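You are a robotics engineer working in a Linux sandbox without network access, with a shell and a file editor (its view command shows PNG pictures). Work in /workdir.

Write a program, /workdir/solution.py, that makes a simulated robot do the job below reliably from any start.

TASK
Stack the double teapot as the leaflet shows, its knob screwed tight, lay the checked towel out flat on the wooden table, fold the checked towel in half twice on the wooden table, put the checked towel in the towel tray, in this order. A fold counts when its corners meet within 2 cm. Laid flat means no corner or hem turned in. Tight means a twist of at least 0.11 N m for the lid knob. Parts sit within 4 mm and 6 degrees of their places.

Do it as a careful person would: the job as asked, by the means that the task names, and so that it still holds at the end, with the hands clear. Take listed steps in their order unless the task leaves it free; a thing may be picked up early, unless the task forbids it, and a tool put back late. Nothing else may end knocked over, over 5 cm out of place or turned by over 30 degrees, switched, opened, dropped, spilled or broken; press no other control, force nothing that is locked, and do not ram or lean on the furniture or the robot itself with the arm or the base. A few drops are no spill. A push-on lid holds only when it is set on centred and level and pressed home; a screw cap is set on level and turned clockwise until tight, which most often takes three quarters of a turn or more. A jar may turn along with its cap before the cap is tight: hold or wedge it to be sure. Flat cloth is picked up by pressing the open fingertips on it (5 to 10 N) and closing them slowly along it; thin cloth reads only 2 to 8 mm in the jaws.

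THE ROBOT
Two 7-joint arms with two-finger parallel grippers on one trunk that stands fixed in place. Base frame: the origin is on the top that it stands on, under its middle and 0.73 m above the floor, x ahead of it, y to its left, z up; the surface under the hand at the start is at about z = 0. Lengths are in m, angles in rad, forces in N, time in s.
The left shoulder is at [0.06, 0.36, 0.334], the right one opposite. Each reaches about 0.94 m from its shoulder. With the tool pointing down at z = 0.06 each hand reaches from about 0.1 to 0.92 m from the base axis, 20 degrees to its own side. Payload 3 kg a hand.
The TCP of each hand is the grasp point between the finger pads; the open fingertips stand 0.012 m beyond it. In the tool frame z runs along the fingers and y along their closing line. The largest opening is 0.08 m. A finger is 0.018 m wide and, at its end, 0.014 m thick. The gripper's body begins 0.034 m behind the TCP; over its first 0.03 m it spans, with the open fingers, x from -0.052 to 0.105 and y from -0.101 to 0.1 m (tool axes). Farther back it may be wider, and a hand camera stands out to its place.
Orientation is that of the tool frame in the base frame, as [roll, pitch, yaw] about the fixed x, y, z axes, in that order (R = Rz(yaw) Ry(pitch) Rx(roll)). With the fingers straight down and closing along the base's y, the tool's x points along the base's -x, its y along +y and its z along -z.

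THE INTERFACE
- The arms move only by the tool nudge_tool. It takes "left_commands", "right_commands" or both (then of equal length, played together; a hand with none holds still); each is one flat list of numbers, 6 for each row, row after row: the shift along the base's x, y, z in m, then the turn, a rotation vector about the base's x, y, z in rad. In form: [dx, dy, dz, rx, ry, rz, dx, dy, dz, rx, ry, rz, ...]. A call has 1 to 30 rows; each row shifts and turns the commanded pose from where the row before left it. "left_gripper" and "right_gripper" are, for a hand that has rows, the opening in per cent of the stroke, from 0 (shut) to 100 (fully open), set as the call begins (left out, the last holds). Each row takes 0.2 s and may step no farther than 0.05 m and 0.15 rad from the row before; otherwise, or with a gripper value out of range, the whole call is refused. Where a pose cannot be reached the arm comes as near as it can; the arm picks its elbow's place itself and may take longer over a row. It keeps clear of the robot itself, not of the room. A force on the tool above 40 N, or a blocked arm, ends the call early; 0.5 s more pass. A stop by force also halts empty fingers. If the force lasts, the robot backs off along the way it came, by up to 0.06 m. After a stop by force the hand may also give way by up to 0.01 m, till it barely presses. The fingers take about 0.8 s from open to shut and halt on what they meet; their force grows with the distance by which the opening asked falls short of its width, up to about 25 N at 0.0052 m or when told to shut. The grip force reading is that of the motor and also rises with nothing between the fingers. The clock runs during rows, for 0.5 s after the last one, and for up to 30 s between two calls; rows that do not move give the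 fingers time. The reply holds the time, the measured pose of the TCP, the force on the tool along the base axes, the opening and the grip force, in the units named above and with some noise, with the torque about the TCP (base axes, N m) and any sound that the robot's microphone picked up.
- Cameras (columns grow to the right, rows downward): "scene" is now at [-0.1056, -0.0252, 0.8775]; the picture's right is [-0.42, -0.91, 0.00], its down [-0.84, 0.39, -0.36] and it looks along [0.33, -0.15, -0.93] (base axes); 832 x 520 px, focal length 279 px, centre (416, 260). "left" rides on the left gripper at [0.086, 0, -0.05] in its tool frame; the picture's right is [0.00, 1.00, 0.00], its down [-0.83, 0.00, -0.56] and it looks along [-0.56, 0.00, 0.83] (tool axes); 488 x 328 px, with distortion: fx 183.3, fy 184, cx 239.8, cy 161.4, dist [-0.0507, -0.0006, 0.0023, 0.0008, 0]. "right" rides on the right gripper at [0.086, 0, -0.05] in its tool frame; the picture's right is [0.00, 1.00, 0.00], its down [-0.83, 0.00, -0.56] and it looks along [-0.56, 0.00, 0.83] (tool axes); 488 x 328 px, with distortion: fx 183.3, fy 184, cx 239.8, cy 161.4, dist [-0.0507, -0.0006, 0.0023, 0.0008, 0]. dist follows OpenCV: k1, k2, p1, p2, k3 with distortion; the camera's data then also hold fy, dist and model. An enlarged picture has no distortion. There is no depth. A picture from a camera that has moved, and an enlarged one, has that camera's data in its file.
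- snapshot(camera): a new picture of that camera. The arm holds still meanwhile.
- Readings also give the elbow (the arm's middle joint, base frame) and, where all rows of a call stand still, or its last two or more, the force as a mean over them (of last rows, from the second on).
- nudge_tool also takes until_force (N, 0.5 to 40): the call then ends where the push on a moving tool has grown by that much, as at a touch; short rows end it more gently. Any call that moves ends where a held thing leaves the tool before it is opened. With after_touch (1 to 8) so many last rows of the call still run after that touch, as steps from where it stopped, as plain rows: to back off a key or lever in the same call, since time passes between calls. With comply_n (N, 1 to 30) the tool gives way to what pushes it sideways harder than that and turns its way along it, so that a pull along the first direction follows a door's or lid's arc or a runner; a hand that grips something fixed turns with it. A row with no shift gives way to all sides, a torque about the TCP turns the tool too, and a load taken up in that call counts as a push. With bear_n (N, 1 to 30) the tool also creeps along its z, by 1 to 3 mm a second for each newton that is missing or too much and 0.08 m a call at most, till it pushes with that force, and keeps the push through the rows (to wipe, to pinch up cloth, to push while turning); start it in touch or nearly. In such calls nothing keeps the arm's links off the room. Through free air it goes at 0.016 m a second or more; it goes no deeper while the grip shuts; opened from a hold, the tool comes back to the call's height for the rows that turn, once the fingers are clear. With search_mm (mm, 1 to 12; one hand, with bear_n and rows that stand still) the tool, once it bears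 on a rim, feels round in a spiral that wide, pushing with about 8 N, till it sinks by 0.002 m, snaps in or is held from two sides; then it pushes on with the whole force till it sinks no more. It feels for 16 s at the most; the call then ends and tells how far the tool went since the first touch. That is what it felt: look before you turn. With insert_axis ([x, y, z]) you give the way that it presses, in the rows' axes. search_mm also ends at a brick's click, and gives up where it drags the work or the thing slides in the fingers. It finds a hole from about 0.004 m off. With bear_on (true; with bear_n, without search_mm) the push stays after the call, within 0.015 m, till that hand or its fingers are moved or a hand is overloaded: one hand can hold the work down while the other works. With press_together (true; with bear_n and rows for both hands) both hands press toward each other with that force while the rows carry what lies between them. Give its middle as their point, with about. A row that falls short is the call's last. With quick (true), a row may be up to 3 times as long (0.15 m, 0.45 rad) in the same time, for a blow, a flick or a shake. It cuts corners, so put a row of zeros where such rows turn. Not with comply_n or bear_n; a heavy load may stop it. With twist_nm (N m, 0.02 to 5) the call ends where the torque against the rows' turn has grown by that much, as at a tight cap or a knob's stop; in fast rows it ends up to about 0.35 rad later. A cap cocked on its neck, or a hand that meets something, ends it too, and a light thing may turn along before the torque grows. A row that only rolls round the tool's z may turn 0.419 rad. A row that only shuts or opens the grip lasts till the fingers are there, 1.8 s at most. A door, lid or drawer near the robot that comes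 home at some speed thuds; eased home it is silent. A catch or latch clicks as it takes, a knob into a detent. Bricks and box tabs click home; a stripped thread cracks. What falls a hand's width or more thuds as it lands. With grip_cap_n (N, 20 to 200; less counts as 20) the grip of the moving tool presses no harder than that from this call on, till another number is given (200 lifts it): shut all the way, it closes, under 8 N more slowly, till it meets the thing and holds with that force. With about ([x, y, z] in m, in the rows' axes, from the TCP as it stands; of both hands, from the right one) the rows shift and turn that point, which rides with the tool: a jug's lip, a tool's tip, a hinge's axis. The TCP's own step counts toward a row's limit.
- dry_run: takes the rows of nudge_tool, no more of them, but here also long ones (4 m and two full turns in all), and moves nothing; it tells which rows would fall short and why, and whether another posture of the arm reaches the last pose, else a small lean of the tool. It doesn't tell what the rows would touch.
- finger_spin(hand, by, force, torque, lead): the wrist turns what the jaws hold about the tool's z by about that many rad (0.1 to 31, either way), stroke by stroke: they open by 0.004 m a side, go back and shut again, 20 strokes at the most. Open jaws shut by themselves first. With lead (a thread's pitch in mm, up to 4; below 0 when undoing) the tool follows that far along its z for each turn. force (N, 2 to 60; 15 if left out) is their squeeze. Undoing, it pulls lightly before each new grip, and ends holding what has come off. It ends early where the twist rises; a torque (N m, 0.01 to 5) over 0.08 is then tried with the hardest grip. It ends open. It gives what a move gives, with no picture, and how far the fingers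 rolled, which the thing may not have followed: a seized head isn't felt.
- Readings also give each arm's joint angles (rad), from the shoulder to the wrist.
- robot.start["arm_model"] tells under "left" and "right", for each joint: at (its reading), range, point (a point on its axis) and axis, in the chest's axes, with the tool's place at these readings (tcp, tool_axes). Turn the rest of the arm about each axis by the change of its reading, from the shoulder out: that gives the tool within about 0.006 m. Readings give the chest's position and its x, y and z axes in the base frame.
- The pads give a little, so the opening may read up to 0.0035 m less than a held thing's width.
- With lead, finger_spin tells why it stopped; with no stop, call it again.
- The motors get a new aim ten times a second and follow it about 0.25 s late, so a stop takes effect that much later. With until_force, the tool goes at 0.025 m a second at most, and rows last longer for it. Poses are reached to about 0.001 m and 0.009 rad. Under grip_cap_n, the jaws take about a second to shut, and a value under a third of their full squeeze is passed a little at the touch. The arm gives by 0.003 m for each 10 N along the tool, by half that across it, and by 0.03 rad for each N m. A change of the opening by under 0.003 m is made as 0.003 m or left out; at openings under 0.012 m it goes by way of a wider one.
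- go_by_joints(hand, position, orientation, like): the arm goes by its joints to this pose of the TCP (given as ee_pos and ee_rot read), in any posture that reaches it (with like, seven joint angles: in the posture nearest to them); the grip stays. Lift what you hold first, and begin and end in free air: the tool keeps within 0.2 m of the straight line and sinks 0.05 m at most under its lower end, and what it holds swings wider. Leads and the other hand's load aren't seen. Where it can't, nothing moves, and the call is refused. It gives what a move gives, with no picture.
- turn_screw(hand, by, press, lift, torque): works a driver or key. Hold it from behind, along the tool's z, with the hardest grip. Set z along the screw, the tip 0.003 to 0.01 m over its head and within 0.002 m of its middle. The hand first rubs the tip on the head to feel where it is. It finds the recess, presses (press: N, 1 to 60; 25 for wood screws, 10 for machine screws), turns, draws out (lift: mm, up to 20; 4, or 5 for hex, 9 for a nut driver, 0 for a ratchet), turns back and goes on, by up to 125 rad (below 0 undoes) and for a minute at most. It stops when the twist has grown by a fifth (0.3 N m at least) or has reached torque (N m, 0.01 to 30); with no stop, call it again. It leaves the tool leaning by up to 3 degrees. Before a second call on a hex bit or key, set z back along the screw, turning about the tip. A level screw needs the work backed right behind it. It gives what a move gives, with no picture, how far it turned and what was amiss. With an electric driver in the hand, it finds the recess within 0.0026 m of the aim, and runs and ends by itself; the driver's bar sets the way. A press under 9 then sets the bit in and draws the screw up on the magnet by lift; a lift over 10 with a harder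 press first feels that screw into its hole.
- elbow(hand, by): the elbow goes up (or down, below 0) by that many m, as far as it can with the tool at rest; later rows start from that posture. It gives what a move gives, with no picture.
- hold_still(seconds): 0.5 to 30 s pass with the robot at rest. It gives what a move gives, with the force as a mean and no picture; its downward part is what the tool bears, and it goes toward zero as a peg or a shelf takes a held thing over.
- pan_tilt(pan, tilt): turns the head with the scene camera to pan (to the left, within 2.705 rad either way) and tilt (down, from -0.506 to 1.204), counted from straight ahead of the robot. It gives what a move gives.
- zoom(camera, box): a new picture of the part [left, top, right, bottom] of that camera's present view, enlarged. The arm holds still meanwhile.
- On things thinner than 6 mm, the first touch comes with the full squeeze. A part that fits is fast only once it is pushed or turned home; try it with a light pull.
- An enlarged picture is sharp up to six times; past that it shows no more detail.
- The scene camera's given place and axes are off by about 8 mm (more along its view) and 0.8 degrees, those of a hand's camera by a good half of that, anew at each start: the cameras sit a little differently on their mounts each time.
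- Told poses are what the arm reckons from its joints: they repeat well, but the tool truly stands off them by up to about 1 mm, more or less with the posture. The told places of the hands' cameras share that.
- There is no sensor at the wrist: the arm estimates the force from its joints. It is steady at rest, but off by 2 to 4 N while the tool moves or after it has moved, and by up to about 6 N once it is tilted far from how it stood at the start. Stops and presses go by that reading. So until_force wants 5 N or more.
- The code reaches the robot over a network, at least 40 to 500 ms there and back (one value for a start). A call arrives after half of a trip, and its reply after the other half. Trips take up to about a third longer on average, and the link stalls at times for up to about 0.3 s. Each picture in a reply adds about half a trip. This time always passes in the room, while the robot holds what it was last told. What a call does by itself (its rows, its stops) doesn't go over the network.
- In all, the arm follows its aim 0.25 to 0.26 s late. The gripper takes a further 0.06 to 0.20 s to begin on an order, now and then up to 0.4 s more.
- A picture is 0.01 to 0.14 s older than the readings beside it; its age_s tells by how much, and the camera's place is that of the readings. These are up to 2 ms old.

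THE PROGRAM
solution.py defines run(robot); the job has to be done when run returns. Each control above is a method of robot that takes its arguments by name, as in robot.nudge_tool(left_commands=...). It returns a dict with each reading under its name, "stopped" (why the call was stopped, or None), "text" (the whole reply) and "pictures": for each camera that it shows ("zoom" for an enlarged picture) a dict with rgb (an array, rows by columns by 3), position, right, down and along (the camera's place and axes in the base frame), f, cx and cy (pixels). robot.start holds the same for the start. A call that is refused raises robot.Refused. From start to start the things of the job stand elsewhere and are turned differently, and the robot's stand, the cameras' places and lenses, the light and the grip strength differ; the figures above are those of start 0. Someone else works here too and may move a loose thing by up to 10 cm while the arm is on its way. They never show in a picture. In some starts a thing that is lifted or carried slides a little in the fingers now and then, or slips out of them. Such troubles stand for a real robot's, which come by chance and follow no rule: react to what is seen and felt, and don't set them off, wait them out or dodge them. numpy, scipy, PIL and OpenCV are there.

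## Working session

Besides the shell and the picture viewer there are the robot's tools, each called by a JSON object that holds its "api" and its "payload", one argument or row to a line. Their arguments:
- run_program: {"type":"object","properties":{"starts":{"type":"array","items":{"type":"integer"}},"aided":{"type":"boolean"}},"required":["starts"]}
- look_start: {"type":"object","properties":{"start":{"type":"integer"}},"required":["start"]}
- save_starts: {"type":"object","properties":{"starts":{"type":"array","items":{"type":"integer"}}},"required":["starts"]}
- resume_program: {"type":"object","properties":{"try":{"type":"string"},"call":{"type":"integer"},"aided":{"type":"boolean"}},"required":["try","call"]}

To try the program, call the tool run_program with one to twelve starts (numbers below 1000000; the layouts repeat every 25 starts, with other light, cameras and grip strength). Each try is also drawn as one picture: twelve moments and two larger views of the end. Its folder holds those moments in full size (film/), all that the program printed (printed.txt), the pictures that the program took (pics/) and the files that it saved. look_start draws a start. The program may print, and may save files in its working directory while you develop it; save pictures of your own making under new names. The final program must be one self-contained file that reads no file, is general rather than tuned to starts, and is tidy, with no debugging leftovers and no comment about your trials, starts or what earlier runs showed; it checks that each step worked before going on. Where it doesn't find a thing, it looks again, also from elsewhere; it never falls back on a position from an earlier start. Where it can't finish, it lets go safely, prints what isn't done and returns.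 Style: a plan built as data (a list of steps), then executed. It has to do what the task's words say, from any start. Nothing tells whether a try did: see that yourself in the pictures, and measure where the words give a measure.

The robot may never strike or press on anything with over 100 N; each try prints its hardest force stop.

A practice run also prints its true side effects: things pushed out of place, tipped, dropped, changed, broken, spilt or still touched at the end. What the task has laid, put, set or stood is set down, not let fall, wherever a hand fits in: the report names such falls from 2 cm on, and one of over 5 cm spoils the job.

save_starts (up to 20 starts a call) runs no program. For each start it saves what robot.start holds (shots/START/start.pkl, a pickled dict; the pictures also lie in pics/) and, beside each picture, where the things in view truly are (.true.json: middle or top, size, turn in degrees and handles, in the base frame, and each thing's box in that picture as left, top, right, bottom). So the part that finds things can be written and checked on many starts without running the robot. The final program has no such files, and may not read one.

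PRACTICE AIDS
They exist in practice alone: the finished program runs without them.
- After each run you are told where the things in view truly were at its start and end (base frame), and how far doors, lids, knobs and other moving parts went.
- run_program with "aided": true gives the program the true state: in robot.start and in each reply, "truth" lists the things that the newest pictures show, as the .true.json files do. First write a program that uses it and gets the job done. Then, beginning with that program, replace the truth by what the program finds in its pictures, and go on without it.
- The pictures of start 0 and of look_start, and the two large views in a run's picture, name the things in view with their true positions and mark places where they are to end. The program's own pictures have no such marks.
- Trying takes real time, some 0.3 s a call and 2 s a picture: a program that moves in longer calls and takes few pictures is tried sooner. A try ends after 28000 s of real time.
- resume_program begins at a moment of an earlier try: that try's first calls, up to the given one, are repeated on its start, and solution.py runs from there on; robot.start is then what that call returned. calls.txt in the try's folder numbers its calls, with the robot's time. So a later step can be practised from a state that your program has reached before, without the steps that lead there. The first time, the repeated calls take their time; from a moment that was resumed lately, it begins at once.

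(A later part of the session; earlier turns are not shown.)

View /workdir/pics/a.png

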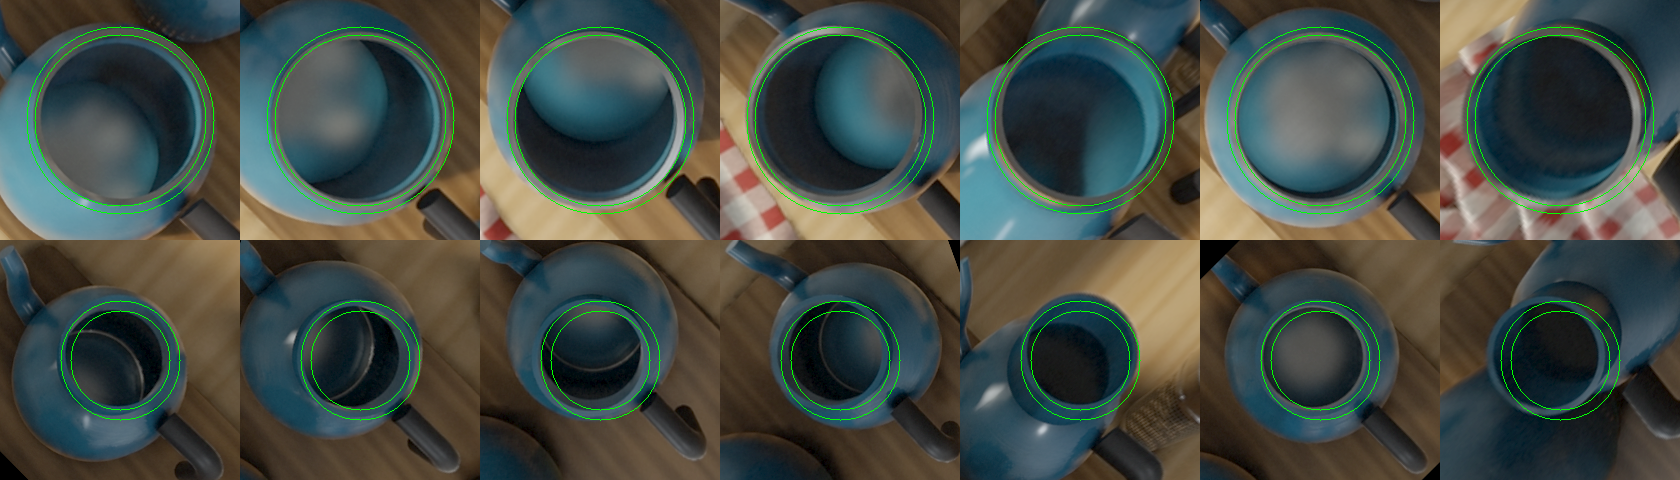

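```bash
cd /workdir; cat dev/base.py; cat dev/vis.py; cat dev/truth.py; cat dev/mont.py; ls runs; ls dev
```

```text
import numpy as np, cv2, pickle
from scipy.spatial.transform import Rotation as Rot
np.set_printoptions(precision=4, suppress=True, linewidth=160)

def down(yaw):
    """tool straight down, tool x (camera side) pointing along yaw"""
    c, s = np.cos(yaw), np.sin(yaw)
    return np.array([[c, s, 0], [s, -c, 0], [0, 0, -1.0]])

class Bot:
    def __init__(s, robot):
        s.r = robot; s.last = robot.start; s.truth = {}
        s.note(robot.start)
    def note(s, rep):
        if 'left_ee_pos' in rep: s.last = rep
        for t in rep.get('truth', []) or []:
            s.truth[t['name']] = t
        return rep
    def pos(s, h): return np.array(s.last[h + '_ee_pos'])
    def rot(s, h): return Rot.from_euler('xyz', s.last[h + '_ee_rot']).as_matrix()
    def rows(s, h, p, R, step=0.045, turn=0.14):
        d = np.array(p) - s.pos(h)
        w = Rot.from_matrix(R @ s.rot(h).T).as_rotvec() if R is not None else np.zeros(3)
        n = int(max(1, np.ceil(np.linalg.norm(d) / step), np.ceil(np.linalg.norm(w) / turn)))
        return [list(d / n) + list(w / n)] * n
    def play(s, h, rows, grip=None, **kw):
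        for i in range(0, len(rows), 30):
            a = {h + '_commands': [float(x) for r in rows[i:i + 30] for x in r]}
            if grip is not None: a[h + '_gripper'] = grip
            rep = s.note(s.r.nudge_tool(**a, **kw))
            if rep['stopped']: print('STOP', rep['stopped']); break
        return rep
    def move(s, h, p, R=None, grip=None, step=0.045, turn=0.14, **kw):
        return s.play(h, s.rows(h, p, R, step, turn), grip, **kw)
    def snap(s, cam): return s.note(s.r.snapshot(camera=cam))
    def zoom(s, cam, box): return s.note(s.r.zoom(camera=cam, box=[int(b) for b in box]))

def project(P, X):
    d = np.atleast_2d(X) - np.array(P['position'])
    z = d @ np.array(P['along']); x = d @ np.array(P['right']) / z; y = d @ np.array(P['down']) / z
    if 'dist' in P:
        k1, k2, p1, p2, _ = P['dist']; r2 = x*x + y*y; g = 1 + k1*r2 + k2*r2*r2
        x, y = x*g + 2*p1*x*y + p2*(r2 + 2*x*x), y*g + p1*(r2 + 2*y*y) + 2*p2*x*y
    return np.stack([P['f']*x + P['cx'], P.get('fy', P['f'])*y + P['cy']], 1)
CAM_P = np.array([0.086, 0, -0.05]); CAM_R = np.array([[0, 1, 0], [-0.8275, 0, -0.5615], [-0.5615, 0, 0.8275]])
def handcam(b, h):
    R = b.rot(h); A = CAM_R @ R.T
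    return dict(position=b.pos(h) + R @ CAM_P, right=A[0], down=A[1], along=A[2], f=183.3, fy=184, cx=239.8, cy=161.4, dist=[-0.0507, -0.0006, 0.0023, 0.0008, 0])
def zoom_at(b, h, X, rad):
    P = handcam(b, h) if h != 'scene' else b.r.start['pictures']['scene']
    u, v = project(P, X)[0]; d = (np.array(X) - P['position']) @ P['along']
    r = max(P['f'] * rad / d, 27); W, H = (488, 328) if h != 'scene' else (832, 520)
    box = [max(0, u - r*1.488), max(0, v - r), min(W, u + r*1.488), min(H, v + r)]
    return b.zoom(h, box)
def tilted(yaw, t):
    R = down(yaw); return R @ Rot.from_rotvec([0, -t, 0]).as_matrix()
def st(b,h,tag):
    l=b.last; print(tag, l['t'], l[h+'_ee_pos'], l[h+'_ee_rot'], 'F',l[h+'_wrist_force'], 'T',l[h+'_torque'], 'gap',l[h+'_finger_gap'], l[h+'_finger_force'], l['stopped'], [x for x in l['text'].split('\n') if not x.startswith(('left_','right_','left j','right j','chest','head','t:'))])
def still(b,h,n=2,grip=None,**kw): return b.play(h,[[0]*6]*n,grip,**kw)
def exact(b,h,p,R=None,**kw):
    b.move(h,p,R,**kw); b.move(h,p,R)
def move2(b, tl, tr, step=0.03, turn=0.14, gl=None, gr=None, **kw):
    """tl,tr = (p,R)"""
    n = max(len(b.rows('left',*tl,step,turn)), len(b.rows('right',*tr,step,turn)))
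    rows={}
    for h,(p,R) in (('left',tl),('right',tr)):
        d=np.array(p)-b.pos(h); w=Rot.from_matrix(R@b.rot(h).T).as_rotvec() if R is not None else np.zeros(3)
        rows[h]=[list(d/n)+list(w/n)]*n
    return play2(b,rows['left'],rows['right'],gl,gr,**kw)
def play2(b,L,R,gl=None,gr=None,**kw):
    for i in range(0,len(L),30):
        a=dict(left_commands=[float(x) for r in L[i:i+30] for x in r],right_commands=[float(x) for r in R[i:i+30] for x in r])
        if gl is not None: a['left_gripper']=gl
        if gr is not None: a['right_gripper']=gr
        rep=b.note(b.r.nudge_tool(**a,**kw))
        if rep['stopped']: print('STOP',rep['stopped']); break
    return rep
def path2(b,PL,PR,**kw):
    L=np.diff(np.vstack([b.pos('left'),PL]),axis=0); R=np.diff(np.vstack([b.pos('right'),PR]),axis=0)
    return play2(b,[list(x)+[0,0,0] for x in L],[list(x)+[0,0,0] for x in R],**kw)
def unit(v): v=np.array(v,float); return v/np.linalg.norm(v)
def towel(b,tag,rad=0.2,at=None):
    t=b.truth['checked towel']; zoom_at(b,'scene',t['centre'] if at is None else at,rad); t=b.truth['checked towel']; print(tag,{k:v for k,v in t.items() if k not in('name','box')})
    return np.array(t['own_corners'])

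_L={0: [0.5923, 0.0338, 0.3231], 1: [0.6083, -0.0785, 0.3212], 2: [0.4851, -0.0084, 0.3271], 3: [0.6003, -0.0188, 0.306], 4: [0.6047, 0.0371, 0.3303], 5: [0.4834, -0.0389, 0.3798], 6: [0.6394, 0.0254, 0.3905], 7: [0.5347, 0.0123, 0.3251], 8: [0.5367, -0.0232, 0.3087], 9: [0.5669, 0.0525, 0.3565], 10: [0.557, -0.0549, 0.3454], 11: [0.5328, 0.0478, 0.3874], 12: [0.5755, 0.0202, 0.2984], 13: [0.6123, 0.01, 0.343], 14: [0.4835, -0.0402, 0.3624], 15: [0.6558, 0.0258, 0.3743], 16: [0.6169, -0.0519, 0.2944], 17: [0.5571, -0.0508, 0.3551], 18: [0.5583, -0.0457, 0.3456], 19: [0.5971, -0.0014, 0.3179], 20: [0.5279, -0.0221, 0.2838], 21: [0.4845, 0.0264, 0.3851], 22: [0.5513, -0.0948, 0.3177], 23: [0.4846, 0.0174, 0.3115], 24: [0.5566, -0.0557, 0.3205]}
def which(robot): return min(_L,key=lambda s:np.linalg.norm(np.array(_L[s])-robot.start['left_ee_pos']))
up=np.array([0,0,1.])
def rotz(v,a): return Rot.from_rotvec([0,0,a]).apply(v)
def brief(b,h):
    l=b.last; return f"{h[0]} z{l[h+'_ee_pos'][2]:.4f} F{l[h+'_wrist_force'][2]:.1f} gap{l[h+'_finger_gap']:.4f} g{l[h+'_finger_force']:.0f}"
def tw(b,tag,at,rad=0.22):
    zoom_at(b,'scene',at,rad); t=b.truth['checked towel']; print(tag,t['own_corners'],t['lies_open'],t['top_z']); return np.array(t['own_corners'])
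def pinch(b,h,op):
    b.play(h,[[0,0,-0.003,0,0,0]]*8,until_force=5); m=brief(b,h)
    b.play(h,[[0,0,-0.0015,0,0,0]]+[[0]*6]*2); m+=' | '+brief(b,h)
    for k in range(3):
        r=still(b,h,1,0); m+=' | '+brief(b,h)
        if not r['stopped']: break
    print(m)
_play=Bot.play
def quiet(s,h,rows,grip=None,**kw):
    for i in range(0,len(rows),30):
        a={h+'_commands':[float(x) for r in rows[i:i+30] for x in r]}
        if grip is not None: a[h+'_gripper']=grip
        rep=s.note(s.r.nudge_tool(**a,**kw))
        if rep['stopped']:
            if 'as was asked' not in rep['stopped']: print('STOP',rep['stopped'][:70])
            break
    return rep
Bot.play=quiet
import numpy as np, cv2
from scipy.spatial.transform import Rotation as Rot
from scipy.optimize import least_squares
UP=np.array([0,0,1.])
def unit(v):
    v=np.asarray(v,float); return v/np.maximum(np.linalg.norm(v,axis=-1,keepdims=True),1e-12)
class View:
    def __init__(s,P,mount=np.zeros(6)):
        s.rgb=P['rgb']; s.f=P['f']; s.c=np.array([P['cx'],P['cy']])-0.5
        s.p0=np.array(P['position']); s.A0=Rot.from_matrix(np.array([P['right'],P['down'],P['along']])).as_matrix(); s.set(mount)
        L=np.log(cv2.GaussianBlur(s.rgb.astype(np.float32),(0,0),1.0)+12)
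        s.gx=cv2.Sobel(L,cv2.CV_32F,1,0,ksize=3,scale=1/8); s.gy=cv2.Sobel(L,cv2.CV_32F,0,1,ksize=3,scale=1/8)
        I=cv2.GaussianBlur(s.rgb.astype(np.float32),(0,0),1.0)
        s.ix=cv2.Sobel(I,cv2.CV_32F,1,0,ksize=3,scale=1/8); s.iy=cv2.Sobel(I,cv2.CV_32F,0,1,ksize=3,scale=1/8)
    def set(s,m):
        s.p=s.p0+m[:3]@s.A0; s.A=Rot.from_rotvec(m[3:]).as_matrix()@s.A0
    def px(s,X):
        d=(np.asarray(X)-s.p)@s.A.T; return s.f*d[...,:2]/d[...,2:]+s.c
    def ray(s,uv):
        uv=(np.asarray(uv,float)-s.c)/s.f; return np.concatenate([uv,np.ones_like(uv[...,:1])],-1)@s.A
    def at(s,uv,z):
        d=s.ray(uv); return s.p+d*((z-s.p[2])/d[...,2:])
def sample(im,uv):
    uv=uv.astype(np.float32); return cv2.remap(im,uv[...,0],uv[...,1],cv2.INTER_LINEAR,borderMode=cv2.BORDER_CONSTANT)
def circ(r,z,n=90):
    a=np.arange(n)*2*np.pi/n; return np.stack([r*np.cos(a),r*np.sin(a),z+0*a],1),np.stack([-np.sin(a),np.cos(a),0*a],1)
def edges(v,X,T,w):
    uv=v.px(X); t=unit(v.px(X+T*1e-4)-uv); n=np.stack([t[:,1],-t[:,0]],1)
    k=np.arange(-w,w+0.01,0.5); S=uv[:,None]+k[None,:,None]*n[:,None]
    g=np.linalg.norm(sample(v.ix,S)*n[:,None,:1]+sample(v.iy,S)*n[:,None,1:],axis=2)
    return uv,n,k,g
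import json,pickle,numpy as np
def truth(s):
    T={}
    for c in ['left','right','scene']:
        for t in json.load(open(f'/workdir/shots/{s}/pics/000_{c}.true.json'))['things']: T[t['name']]=t
    if 'drying board' not in T:
        k=T['enamel kettle']; B={2:(0.424,-0.586,90),3:(0.667,-0.374,134),14:(0.661,-0.360,140),22:(0.634,-0.409,136)}[s]
        T['drying board']=dict(centre=[B[0],B[1],0.005],size=[0.29,0.32,0.01],yaw=B[2])
    if 'teapot leaflet' not in T: T['teapot leaflet']=dict(centre=[0.1,-0.71,0.133],size=[0.42,0.193,0.265],yaw=90)
    return T
def start(s): return pickle.load(open(f'/workdir/shots/{s}/start.pkl','rb'))
def rect(t):
    c=np.array(t.get('centre',t.get('top'))[:2]); a=np.radians(t['yaw']); u=np.array([np.cos(a),np.sin(a)]); v=np.array([-u[1],u[0]])
    return np.array([c+u*t['size'][0]/2*i+v*t['size'][1]/2*j for i,j in ((1,1),(1,-1),(-1,-1),(-1,1))])
import sys,cv2,numpy as np,glob,os
# usage: mont.py out cols scale files...
out,cols,sc=sys.argv[1],int(sys.argv[2]),float(sys.argv[3]); fs=sys.argv[4:]
ims=[]
for f in fs:
    im=cv2.imread(f); im=cv2.resize(im,(int(488*sc),int(328*sc)),interpolation=cv2.INTER_CUBIC if sc*488>im.shape[1] else cv2.INTER_AREA)
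    g=os.environ.get('G')
    if g: im=(255*(im/255.)**float(g)).astype(np.uint8)
    cv2.putText(im,os.path.basename(f)[:-4],(3,14),0,0.45,(0,255,0),1); ims.append(im)
while len(ims)%cols: ims.append(np.zeros_like(ims[0]))
cv2.imwrite(out,np.vstack([np.hstack(ims[i:i+cols]) for i in range(0,len(ims),cols)]))
002_start1
004_start0
005_start0
006_start0
007_start9
008_start9
009_start9
010_start9
011_start9
012_start5
012_start7
012_start8
012_start9
013_start4
013_start5
013_start8
013_start9
base.py
mont.py
t1.py
truth.py
vis.py
```

```bash
cd /workdir; cat tab.txt | head -150; ls shots/0 shots/0/pics
```

```text
--- 0 [0.5923, 0.0338, 0.3231] [0.333, -0.4055, 0.3163] [-0.435, 1.197] [-0.106 -0.025  0.877] 278.8 183.3
   checked towel [0.356, -0.076, 0.01] [[0.54, -0.034, 0.001], [0.321, 0.109, 0.019], [0.355, -0.083, 0.014], [0.387, -0.279, 0.002]] 0.59 0.033
   drying board [0.622, -0.339, 0.005] [0.29, 0.32, 0.01] 135.0 0
   enamel kettle [0.559, -0.315, 0.06] [0.238, 0.142, 0.1] 45.0 0
   enamel teapot [0.643, -0.446, 0.05] [0.178, 0.106, 0.079] 45.0 0
   knob collar [0.612, -0.112, 0.004] [0.029, 0.028, 0.008] 166.0 0
   lid knob [0.751, -0.333, 0.02] [0.025, 0.025, 0.02] -158.0 0
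   tea strainer [0.757, -0.478, 0.028] [0.059, 0.059, 0.055] 127.0 0
   teapot leaflet [0.471, -0.629, 0.133] [0.42, 0.193, 0.265] 139.0 0
   teapot lid [0.852, -0.378, 0.02] [0.059, 0.059, 0.039] 0.0 0
   towel tray [0.182, 0.142, 0.004] [0.199, 0.264] 123.0 
   wooden table [0.265, -0.251, 0.0] [1.38, 0.79] 135.0 
--- 1 [0.6083, -0.0785, 0.3212] [0.4306, -0.5163, 0.294] [-0.522, 1.211] [-0.109 -0.029  0.877] 311.2 183.3
   checked towel [0.381, -0.181, 0.01] [[0.566, -0.15, 0.001], [0.346, 0.016, 0.001], [0.379, -0.189, 0.013], [0.4, -0.386, 0.002]] 0.6 0.034
   drying board [0.658, -0.375, 0.005] [0.29, 0.32, 0.01] 135.0 0
   enamel kettle [0.594, -0.351, 0.06] [0.238, 0.142, 0.1] 45.0 0
   enamel teapot [0.713, -0.506, 0.05] [0.178, 0.106, 0.079] -25.0 0
   knob collar [0.882, -0.442, 0.004] [0.029, 0.028, 0.008] 75.0 0
   lid knob [0.779, -0.221, 0.01] [0.025, 0.025, 0.02] 25.0 0
   tea strainer [0.798, -0.398, 0.038] [0.059, 0.059, 0.055] -105.0 0
   teapot leaflet [0.485, -0.632, 0.133] [0.42, 0.193, 0.265] 126.0 0
   teapot lid [0.673, -0.174, 0.03] [0.059, 0.059, 0.039] -22.0 0
   towel tray [0.246, 0.097, 0.004] [0.199, 0.264] 139.0 
   wooden table [0.301, -0.286, 0.0] [1.38, 0.79] 135.0 
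--- 2 [0.4851, -0.0084, 0.3271] [0.1924, -0.7585, 0.3748] [-0.089, 1.143] [-0.096 -0.006  0.881] 387.1 183.3
   checked towel [0.437, -0.214, 0.01] [[0.56, -0.356, 0.001], [0.588, -0.083, 0.001], [0.429, -0.217, 0.013], [0.272, -0.336, 0.002]] 0.59 0.033
   enamel kettle [0.396, -0.524, 0.06] [0.238, 0.142, 0.1] 0.0 0
   enamel teapot [0.364, -0.676, 0.05] [0.178, 0.106, 0.079] 0.0 0
   knob collar [0.569, -0.51, 0.014] [0.029, 0.028, 0.008] -161.0 0
   lid knob [0.58, -0.424, 0.01] [0.025, 0.025, 0.02] 43.0 0
   tea strainer [0.519, -0.755, 0.032] [0.059, 0.059, 0.055] 6.0 14
   teapot leaflet [0.09, -0.705, 0.133] [0.42, 0.193, 0.265] 93.0 0
   teapot lid [0.598, -0.668, 0.026] [0.059, 0.059, 0.039] 81.0 19
   towel tray [0.352, 0.113, 0.015] [0.205, 0.27, 0.03] 65.0 0
   wooden table [0.21, -0.265, 0.0] [1.38, 0.79] 90.0 
--- 3 [0.6003, -0.0188, 0.306] [0.3925, -0.4148, 0.3711] [-0.426, 1.197] [-0.105 -0.025  0.877] 289.7 183.3
   checked towel [0.377, -0.12, 0.01] [[0.563, -0.093, 0.001], [0.346, 0.078, 0.001], [0.375, -0.127, 0.012], [0.392, -0.325, 0.002]] 0.6 0.034
   enamel kettle [0.605, -0.349, 0.06] [0.238, 0.142, 0.1] 44.0 0
   enamel teapot [0.751, -0.553, 0.04] [0.178, 0.106, 0.079] -140.0 1
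   knob collar [0.852, -0.325, 0.011] [0.029, 0.028, 0.008] -171.0 32
   lid knob [0.54, -0.245, 0.01] [0.025, 0.025, 0.02] -37.0 0
   tea strainer [0.862, -0.429, 0.028] [0.059, 0.059, 0.055] 155.0 0
   teapot leaflet [0.462, -0.656, 0.133] [0.42, 0.193, 0.265] 127.0 0
   teapot lid [0.804, -0.262, 0.026] [0.059, 0.059, 0.039] -2.0 18
   towel tray [0.204, 0.082, 0.004] [0.199, 0.264] 136.0 
   wooden table [0.301, -0.286, 0.0] [1.38, 0.79] 135.0 
--- 4 [0.6047, 0.0371, 0.3303] [0.4701, -0.4806, 0.2965] [-0.665, 1.215] [-0.114 -0.036  0.876] 303.8 183.3
   checked towel [0.381, -0.027, 0.01] [[0.568, -0.008, 0.001], [0.358, 0.173, 0.001], [0.378, -0.034, 0.013], [0.386, -0.232, 0.002]] 0.6 0.033
   drying board [0.641, -0.342, 0.005] [0.29, 0.32, 0.01] 136.0 0
   enamel kettle [0.577, -0.32, 0.06] [0.238, 0.142, 0.1] 46.0 0
   enamel teapot [0.664, -0.449, 0.05] [0.178, 0.106, 0.079] 46.0 0
   knob collar [0.445, -0.237, 0.004] [0.029, 0.028, 0.008] 134.0 0
   lid knob [0.782, -0.232, 0.01] [0.025, 0.025, 0.02] -175.0 0
   tea strainer [0.853, -0.41, 0.026] [0.059, 0.059, 0.055] 29.0 79
   teapot leaflet [0.469, -0.655, 0.133] [0.42, 0.193, 0.265] 119.0 0
   teapot lid [0.734, -0.272, 0.03] [0.059, 0.059, 0.039] 136.0 0
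   towel tray [0.193, 0.149, 0.004] [0.199, 0.264] 146.0 
   wooden table [0.265, -0.251, 0.0] [1.38, 0.79] 135.0 
--- 5 [0.4834, -0.0389, 0.3798] [0.4224, -0.4452, 0.3705] [-0.267, 1.189] [-0.101 -0.016  0.878] 278.8 183.3
   checked towel [0.387, -0.03, 0.01] [[0.573, -0.005, 0.001], [0.36, 0.169, 0.001], [0.385, -0.038, 0.012], [0.399, -0.235, 0.002]] 0.6 0.035
   drying board [0.622, -0.339, 0.005] [0.29, 0.32, 0.01] 135.0 0
   enamel kettle [0.559, -0.315, 0.06] [0.238, 0.142, 0.1] 45.0 0
   enamel teapot [0.733, -0.476, 0.045] [0.178, 0.106, 0.079] 49.0 9
   knob collar [0.516, -0.124, 0.004] [0.029, 0.028, 0.008] 52.0 0
   lid knob [0.677, -0.117, 0.01] [0.025, 0.025, 0.02] -78.0 0
   tea strainer [0.85, -0.352, 0.032] [0.059, 0.059, 0.055] -153.0 15
   teapot leaflet [0.49, -0.661, 0.133] [0.42, 0.193, 0.265] 138.0 0
   teapot lid [0.762, -0.23, 0.026] [0.059, 0.059, 0.039] 89.0 17
   towel tray [0.156, 0.129, 0.004] [0.199, 0.264] 133.0 
   wooden table [0.265, -0.251, 0.0] [1.38, 0.79] 135.0 
--- 6 [0.6394, 0.0254, 0.3905] [0.3569, -0.418, 0.3535] [-0.649, 1.206] [-0.113 -0.036  0.877] 295.6 183.3
   checked towel [0.325, -0.135, 0.01] [[0.512, -0.127, 0.001], [0.317, 0.065, 0.001], [0.323, -0.143, 0.013], [0.317, -0.34, 0.002]] 0.6 0.033
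   drying board [0.622, -0.339, 0.005] [0.29, 0.32, 0.01] 135.0 0
   enamel kettle [0.559, -0.315, 0.06] [0.238, 0.142, 0.1] 45.0 0
   enamel teapot [0.746, -0.462, 0.045] [0.178, 0.106, 0.079] 141.0 9
   knob collar [0.638, -0.092, 0.004] [0.029, 0.028, 0.008] 46.0 0
   lid knob [0.743, -0.208, 0.01] [0.025, 0.025, 0.02] -8.0 0
   tea strainer [0.779, -0.324, 0.038] [0.059, 0.059, 0.055] -160.0 0
   teapot leaflet [0.456, -0.608, 0.133] [0.42, 0.193, 0.265] 137.0 0
   teapot lid [0.716, -0.271, 0.03] [0.059, 0.059, 0.039] 135.0 0
   towel tray [0.171, 0.154, 0.004] [0.199, 0.264] 120.0 
   wooden table [0.265, -0.251, 0.0] [1.38, 0.79] 135.0 
--- 7 [0.5347, 0.0123, 0.3251] [0.3812, -0.3976, 0.3502] [-0.319, 1.216] [-0.105 -0.018  0.876] 278.8 183.3
   checked towel [0.38, -0.057, 0.01] [[0.567, -0.04, 0.001], [0.365, 0.138, 0.014], [0.378, -0.066, 0.013], [0.383, -0.262, 0.002]] 0.6 0.034
   drying board [0.622, -0.339, 0.005] [0.29, 0.32, 0.01] 135.0 0
   enamel kettle [0.559, -0.315, 0.06] [0.238, 0.142, 0.1] 45.0 0
   enamel teapot [0.687, -0.496, 0.048] [0.178, 0.106, 0.079] -45.0 17
   knob collar [0.534, -0.108, 0.004] [0.029, 0.028, 0.008] -45.0 0
   lid knob [0.559, -0.172, 0.01] [0.025, 0.025, 0.02] 62.0 0
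   tea strainer [0.789, -0.452, 0.028] [0.059, 0.059, 0.055] -60.0 0
   teapot leaflet [0.475, -0.657, 0.133] [0.42, 0.193, 0.265] 127.0 0
   teapot lid [0.733, -0.237, 0.03] [0.059, 0.059, 0.039] 41.0 0
   towel tray [0.191, 0.112, 0.004] [0.199, 0.264] 135.0 
   wooden table [0.265, -0.251, 0.0] [1.38, 0.79] 135.0 
--- 8 [0.5367, -0.0232, 0.3087] [0.4286, -0.3592, 0.331] [-0.387, 1.201] [-0.105 -0.023  0.877] 278.8 183.3
   checked towel [0.393, -0.059, 0.01] [[0.577, -0.021, 0.001], [0.353, 0.137, 0.001], [0.391, -0.066, 0.012], [0.418, -0.262, 0.002]] 0.59 0.034
   drying board [0.622, -0.339, 0.005] [0.29, 0.32, 0.01] 135.0 0
   enamel kettle [0.559, -0.315, 0.06] [0.238, 0.142, 0.1] 45.0 0
   enamel teapot [0.643, -0.446, 0.05] [0.178, 0.106, 0.079] 45.0 0
   knob collar [0.536, -0.085, 0.005] [0.029, 0.028, 0.008] 112.0 6
   lid knob [0.751, -0.489, 0.01] [0.025, 0.025, 0.02] 125.0 0
   tea strainer [0.796, -0.44, 0.028] [0.059, 0.059, 0.055] -114.0 0
   teapot leaflet [0.46, -0.613, 0.133] [0.42, 0.193, 0.265] 139.0 0
   teapot lid [0.777, -0.231, 0.021] [0.059, 0.059, 0.039] -125.0 4
   towel tray [0.192, 0.142, 0.004] [0.199, 0.264] 139.0 
   wooden table [0.265, -0.251, 0.0] [1.38, 0.79] 135.0 
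--- 9 [0.5669, 0.0525, 0.3565] [0.3771, -0.4045, 0.2873] [-0.702, 1.183] [-0.113 -0.04   0.878] 278.8 183.3
   checked towel [0.354, -0.063, 0.01] [[0.539, -0.028, 0.001], [0.317, 0.134, 0.001], [0.353, -0.07, 0.013], [0.375, -0.267, 0.002]] 0.59 0.034
   drying board [0.587, -0.304, 0.005] [0.29, 0.32, 0.01] 135.0 0
   enamel kettle [0.523, -0.28, 0.06] [0.238, 0.142, 0.1] 45.0 0
   enamel teapot [0.608, -0.411, 0.05] [0.178, 0.106, 0.079] 45.0 0
   knob collar [0.801, -0.359, 0.004] [0.029, 0.028, 0.008] 76.0 0
   lid knob [0.719, -0.314, 0.02] [0.025, 0.025, 0.02] 67.0 0
   tea strainer [0.743, -0.435, 0.028] [0.059, 0.059, 0.055] 123.0 0
   teapot leaflet [0.409, -0.563, 0.133] [0.42, 0.193, 0.265] 140.0 0
   teapot lid [0.653, -0.172, 0.03] [0.059, 0.059, 0.039] -129.0 0
   towel tray [0.164, 0.176, 0.004] [0.199, 0.264] 123.0 
   wooden table [0.23, -0.216, 0.0] [1.38, 0.79] 135.0 
--- 10 [0.557, -0.0549, 0.3454] [0.1923, -0.7586, 0.3239] [-0.068, 1.189] [-0.099 -0.004  0.878] 398.2 183.3
   checked towel [0.348, -0.244, 0.01] [[0.512, -0.336, 0.001], [0.447, -0.069, 0.001], [0.344, -0.247, 0.013], [0.234, -0.414, 0.002]] 0.6 0.033
   drying board [0.4, -0.58, 0.005] [0.29, 0.32, 0.01] 90.0 0
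   enamel kettle [0.372, -0.518, 0.06] [0.238, 0.142, 0.1] 0.0 0
   enamel teapot [0.339, -0.67, 0.05] [0.178, 0.106, 0.079] 0.0 0
   knob collar [0.549, -0.342, 0.004] [0.029, 0.028, 0.008] -88.0 0
   lid knob [0.525, -0.57, 0.02] [0.025, 0.025, 0.02] -174.0 0
   tea strainer [0.419, -0.772, 0.028] [0.059, 0.059, 0.055] -91.0 0
   teapot leaflet [0.109, -0.71, 0.133] [0.42, 0.193, 0.265] 86.0 0
   teapot lid [0.502, -0.679, 0.03] [0.059, 0.059, 0.039] 175.0 0
   towel tray [0.362, 0.058, 0.015] [0.205, 0.27, 0.03] 86.0 0
   wooden table [0.21, -0.265, 0.0] [1.38, 0.79] 90.0 
--- 11 [0.5328, 0.0478, 0.3874] [0.3948, -0.4346, 0.3629] [-0.335, 1.192] [-0.103 -0.02   0.878] 278.8 183.3
   checked towel [0.327, -0.099, 0.01] [[0.514, -0.084, 0.001], [0.316, 0.094, 0.016], [0.325, -0.108, 0.012], [0.328, -0.304, 0.002]] 0.6 0.033
   drying board [0.622, -0.339, 0.005] [0.29, 0.32, 0.01] 135.0 0
   enamel kettle [0.559, -0.315, 0.06] [0.238, 0.142, 0.1] 45.0 0
   enamel teapot [0.717, -0.501, 0.045] [0.178, 0.106, 0.079] 59.0 8
   knob collar [0.582, -0.104, 0.004] [0.029, 0.028, 0.008] -157.0 0
   lid knob [0.644, -0.086, 0.01] [0.025, 0.025, 0.02] -67.0 0
   tea strainer [0.799, -0.324, 0.038] [0.059, 0.059, 0.055] -46.0 0
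   teapot leaflet [0.407, -0.591, 0.133] [0.42, 0.193, 0.265] 136.0 0
   teapot lid [0.716, -0.271, 0.03] [0.059, 0.059, 0.039] 135.0 0
   towel tray [0.195, 0.131, 0.004] [0.199, 0.264] 128.0 
   wooden table [0.265, -0.251, 0.0] [1.38, 0.79] 135.0 
--- 12 [0.5755, 0.0202, 0.2984] [0.6945, -0.3594, 0.2982] [-0.37, 1.185] [-0.103 -0.022  0.878] 278.8 183.3
   checked towel [0.315, -0.086, 0.01] [[0.502, -0.074, 0.001], [0.3, 0.113, 0.001], [0.312, -0.094, 0.013], [0.313, -0.292, 0.002]] 0.59 0.033
   drying board [0.622, -0.339, 0.005] [0.29, 0.32, 0.01] 135.0 0
   enamel kettle [0.558, -0.316, 0.06] [0.238, 0.142, 0.1] 45.0 0
   enamel teapot [0.698, -0.502, 0.046] [0.178, 0.106, 0.079] -126.0 11
   knob collar [0.572, -0.047, 0.004] [0.029, 0.028, 0.008] 131.0 0
   lid knob [0.718, -0.18, 0.01] [0.025, 0.025, 0.02] -179.0 0
   tea strainer [0.82, -0.277, 0.032] [0.059, 0.059, 0.055] 147.0 15
shots/0:
pics
start.pkl

shots/0/pics:
000_left.json
000_left.png
000_left.true.json
000_right.json
000_right.png
000_right.true.json
000_scene.json
000_scene.png
000_scene.true.json
```

View /workdir/start0/pics/000_scene.png

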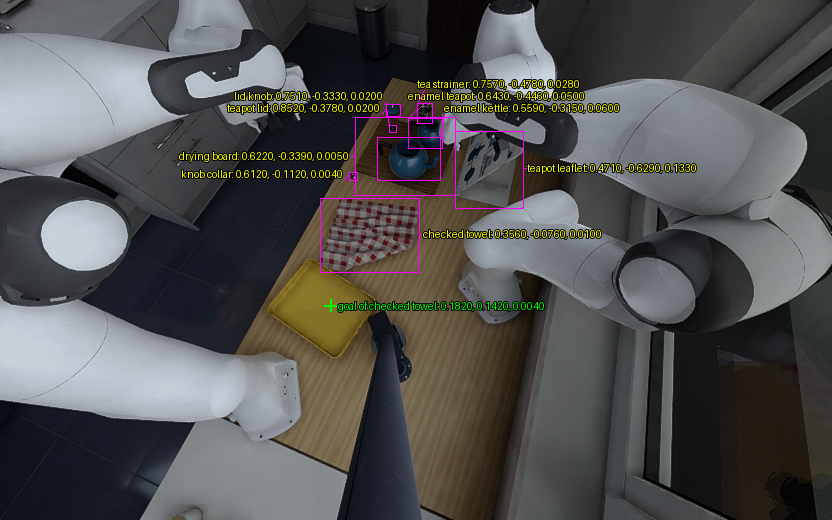

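```bash
cd /workdir; ls runs/002_start1/pics runs/004_start0/pics runs/005_start0/pics runs/006_start0/pics runs/007_start9/pics runs/011_start9/pics; ls pics
```

```text
runs/002_start1/pics:
000_left.json
000_left.png
000_right.json
000_right.png
000_scene.json
000_scene.png

runs/004_start0/pics:
000_left.json
000_left.png
000_right.json
000_right.png
000_scene.json
000_scene.png
001_zoom.json
001_zoom.png
002_zoom.json
002_zoom.png
005_left.json
005_left.png
008_right.json
008_right.png
009_zoom.json
009_zoom.png

runs/005_start0/pics:
000_left.json
000_left.png
000_right.json
000_right.png
000_scene.json
000_scene.png
005_right.json
005_right.png
006_zoom.json
006_zoom.png
007_zoom.json
007_zoom.png
008_zoom.json
008_zoom.png
009_zoom.json
009_zoom.png
010_zoom.json
010_zoom.png
011_zoom.json
011_zoom.png
012_zoom.json
012_zoom.png
013_zoom.json
013_zoom.png
014_zoom.json
014_zoom.png
015_zoom.json
015_zoom.png

runs/006_start0/pics:
000_left.json
000_left.png
000_right.json
000_right.png
000_scene.json
000_scene.png
005_right.json
005_right.png
006_zoom.json
006_zoom.png
007_zoom.json
007_zoom.png
012_zoom.json
012_zoom.png
016_zoom.json
016_zoom.png
021_zoom.json
021_zoom.png
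025_zoom.json
025_zoom.png
030_zoom.json
030_zoom.png
035_zoom.json
035_zoom.png
040_left.json
040_left.png
041_zoom.json
041_zoom.png
043_zoom.json
043_zoom.png
044_zoom.json
044_zoom.png
045_right.json
045_right.png

runs/007_start9/pics:
000_left.json
000_left.png
000_right.json
000_right.png
000_scene.json
000_scene.png
007_zoom.json
007_zoom.png
013_zoom.json
013_zoom.png
019_zoom.json
019_zoom.png
025_zoom.json
025_zoom.png
033_zoom.json
033_zoom.png
039_zoom.json
039_zoom.png
045_zoom.json
045_zoom.png
053_zoom.json
053_zoom.png
059_zoom.json
059_zoom.png
065_zoom.json
065_zoom.png
071_zoom.json
071_zoom.png
079_zoom.json
079_zoom.png
085_zoom.json
085_zoom.png
091_zoom.json
091_zoom.png

runs/011_start9/pics:
000_left.json
000_left.png
000_right.json
000_right.png
000_scene.json
000_scene.png
006_left.json
006_left.png
009_left.json
009_left.png
011_right.json
011_right.png
014_right.json
014_right.png
016_left.json
016_left.png
017_right.json
017_right.png
018_zoom.json
018_zoom.png
020_zoom.json
020_zoom.png
023_zoom.json
023_zoom.png
025_zoom.json
025_zoom.png
028_zoom.json
028_zoom.png
034_zoom.json
034_zoom.png
a.png
m0.png
m1.png
m2.png
```

```bash
cd /workdir; python dev/mont.py pics/m0.png 3 1.1 runs/004_start0/pics/009_zoom.png runs/005_start0/pics/00[6-9]_zoom.png runs/005_start0/pics/01[0-2]_zoom.png runs/006_start0/pics/012_zoom.png runs/006_start0/pics/016_zoom.png runs/006_start0/pics/021_zoom.png runs/006_start0/pics/025_zoom.png
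```

```text
(no output)
```

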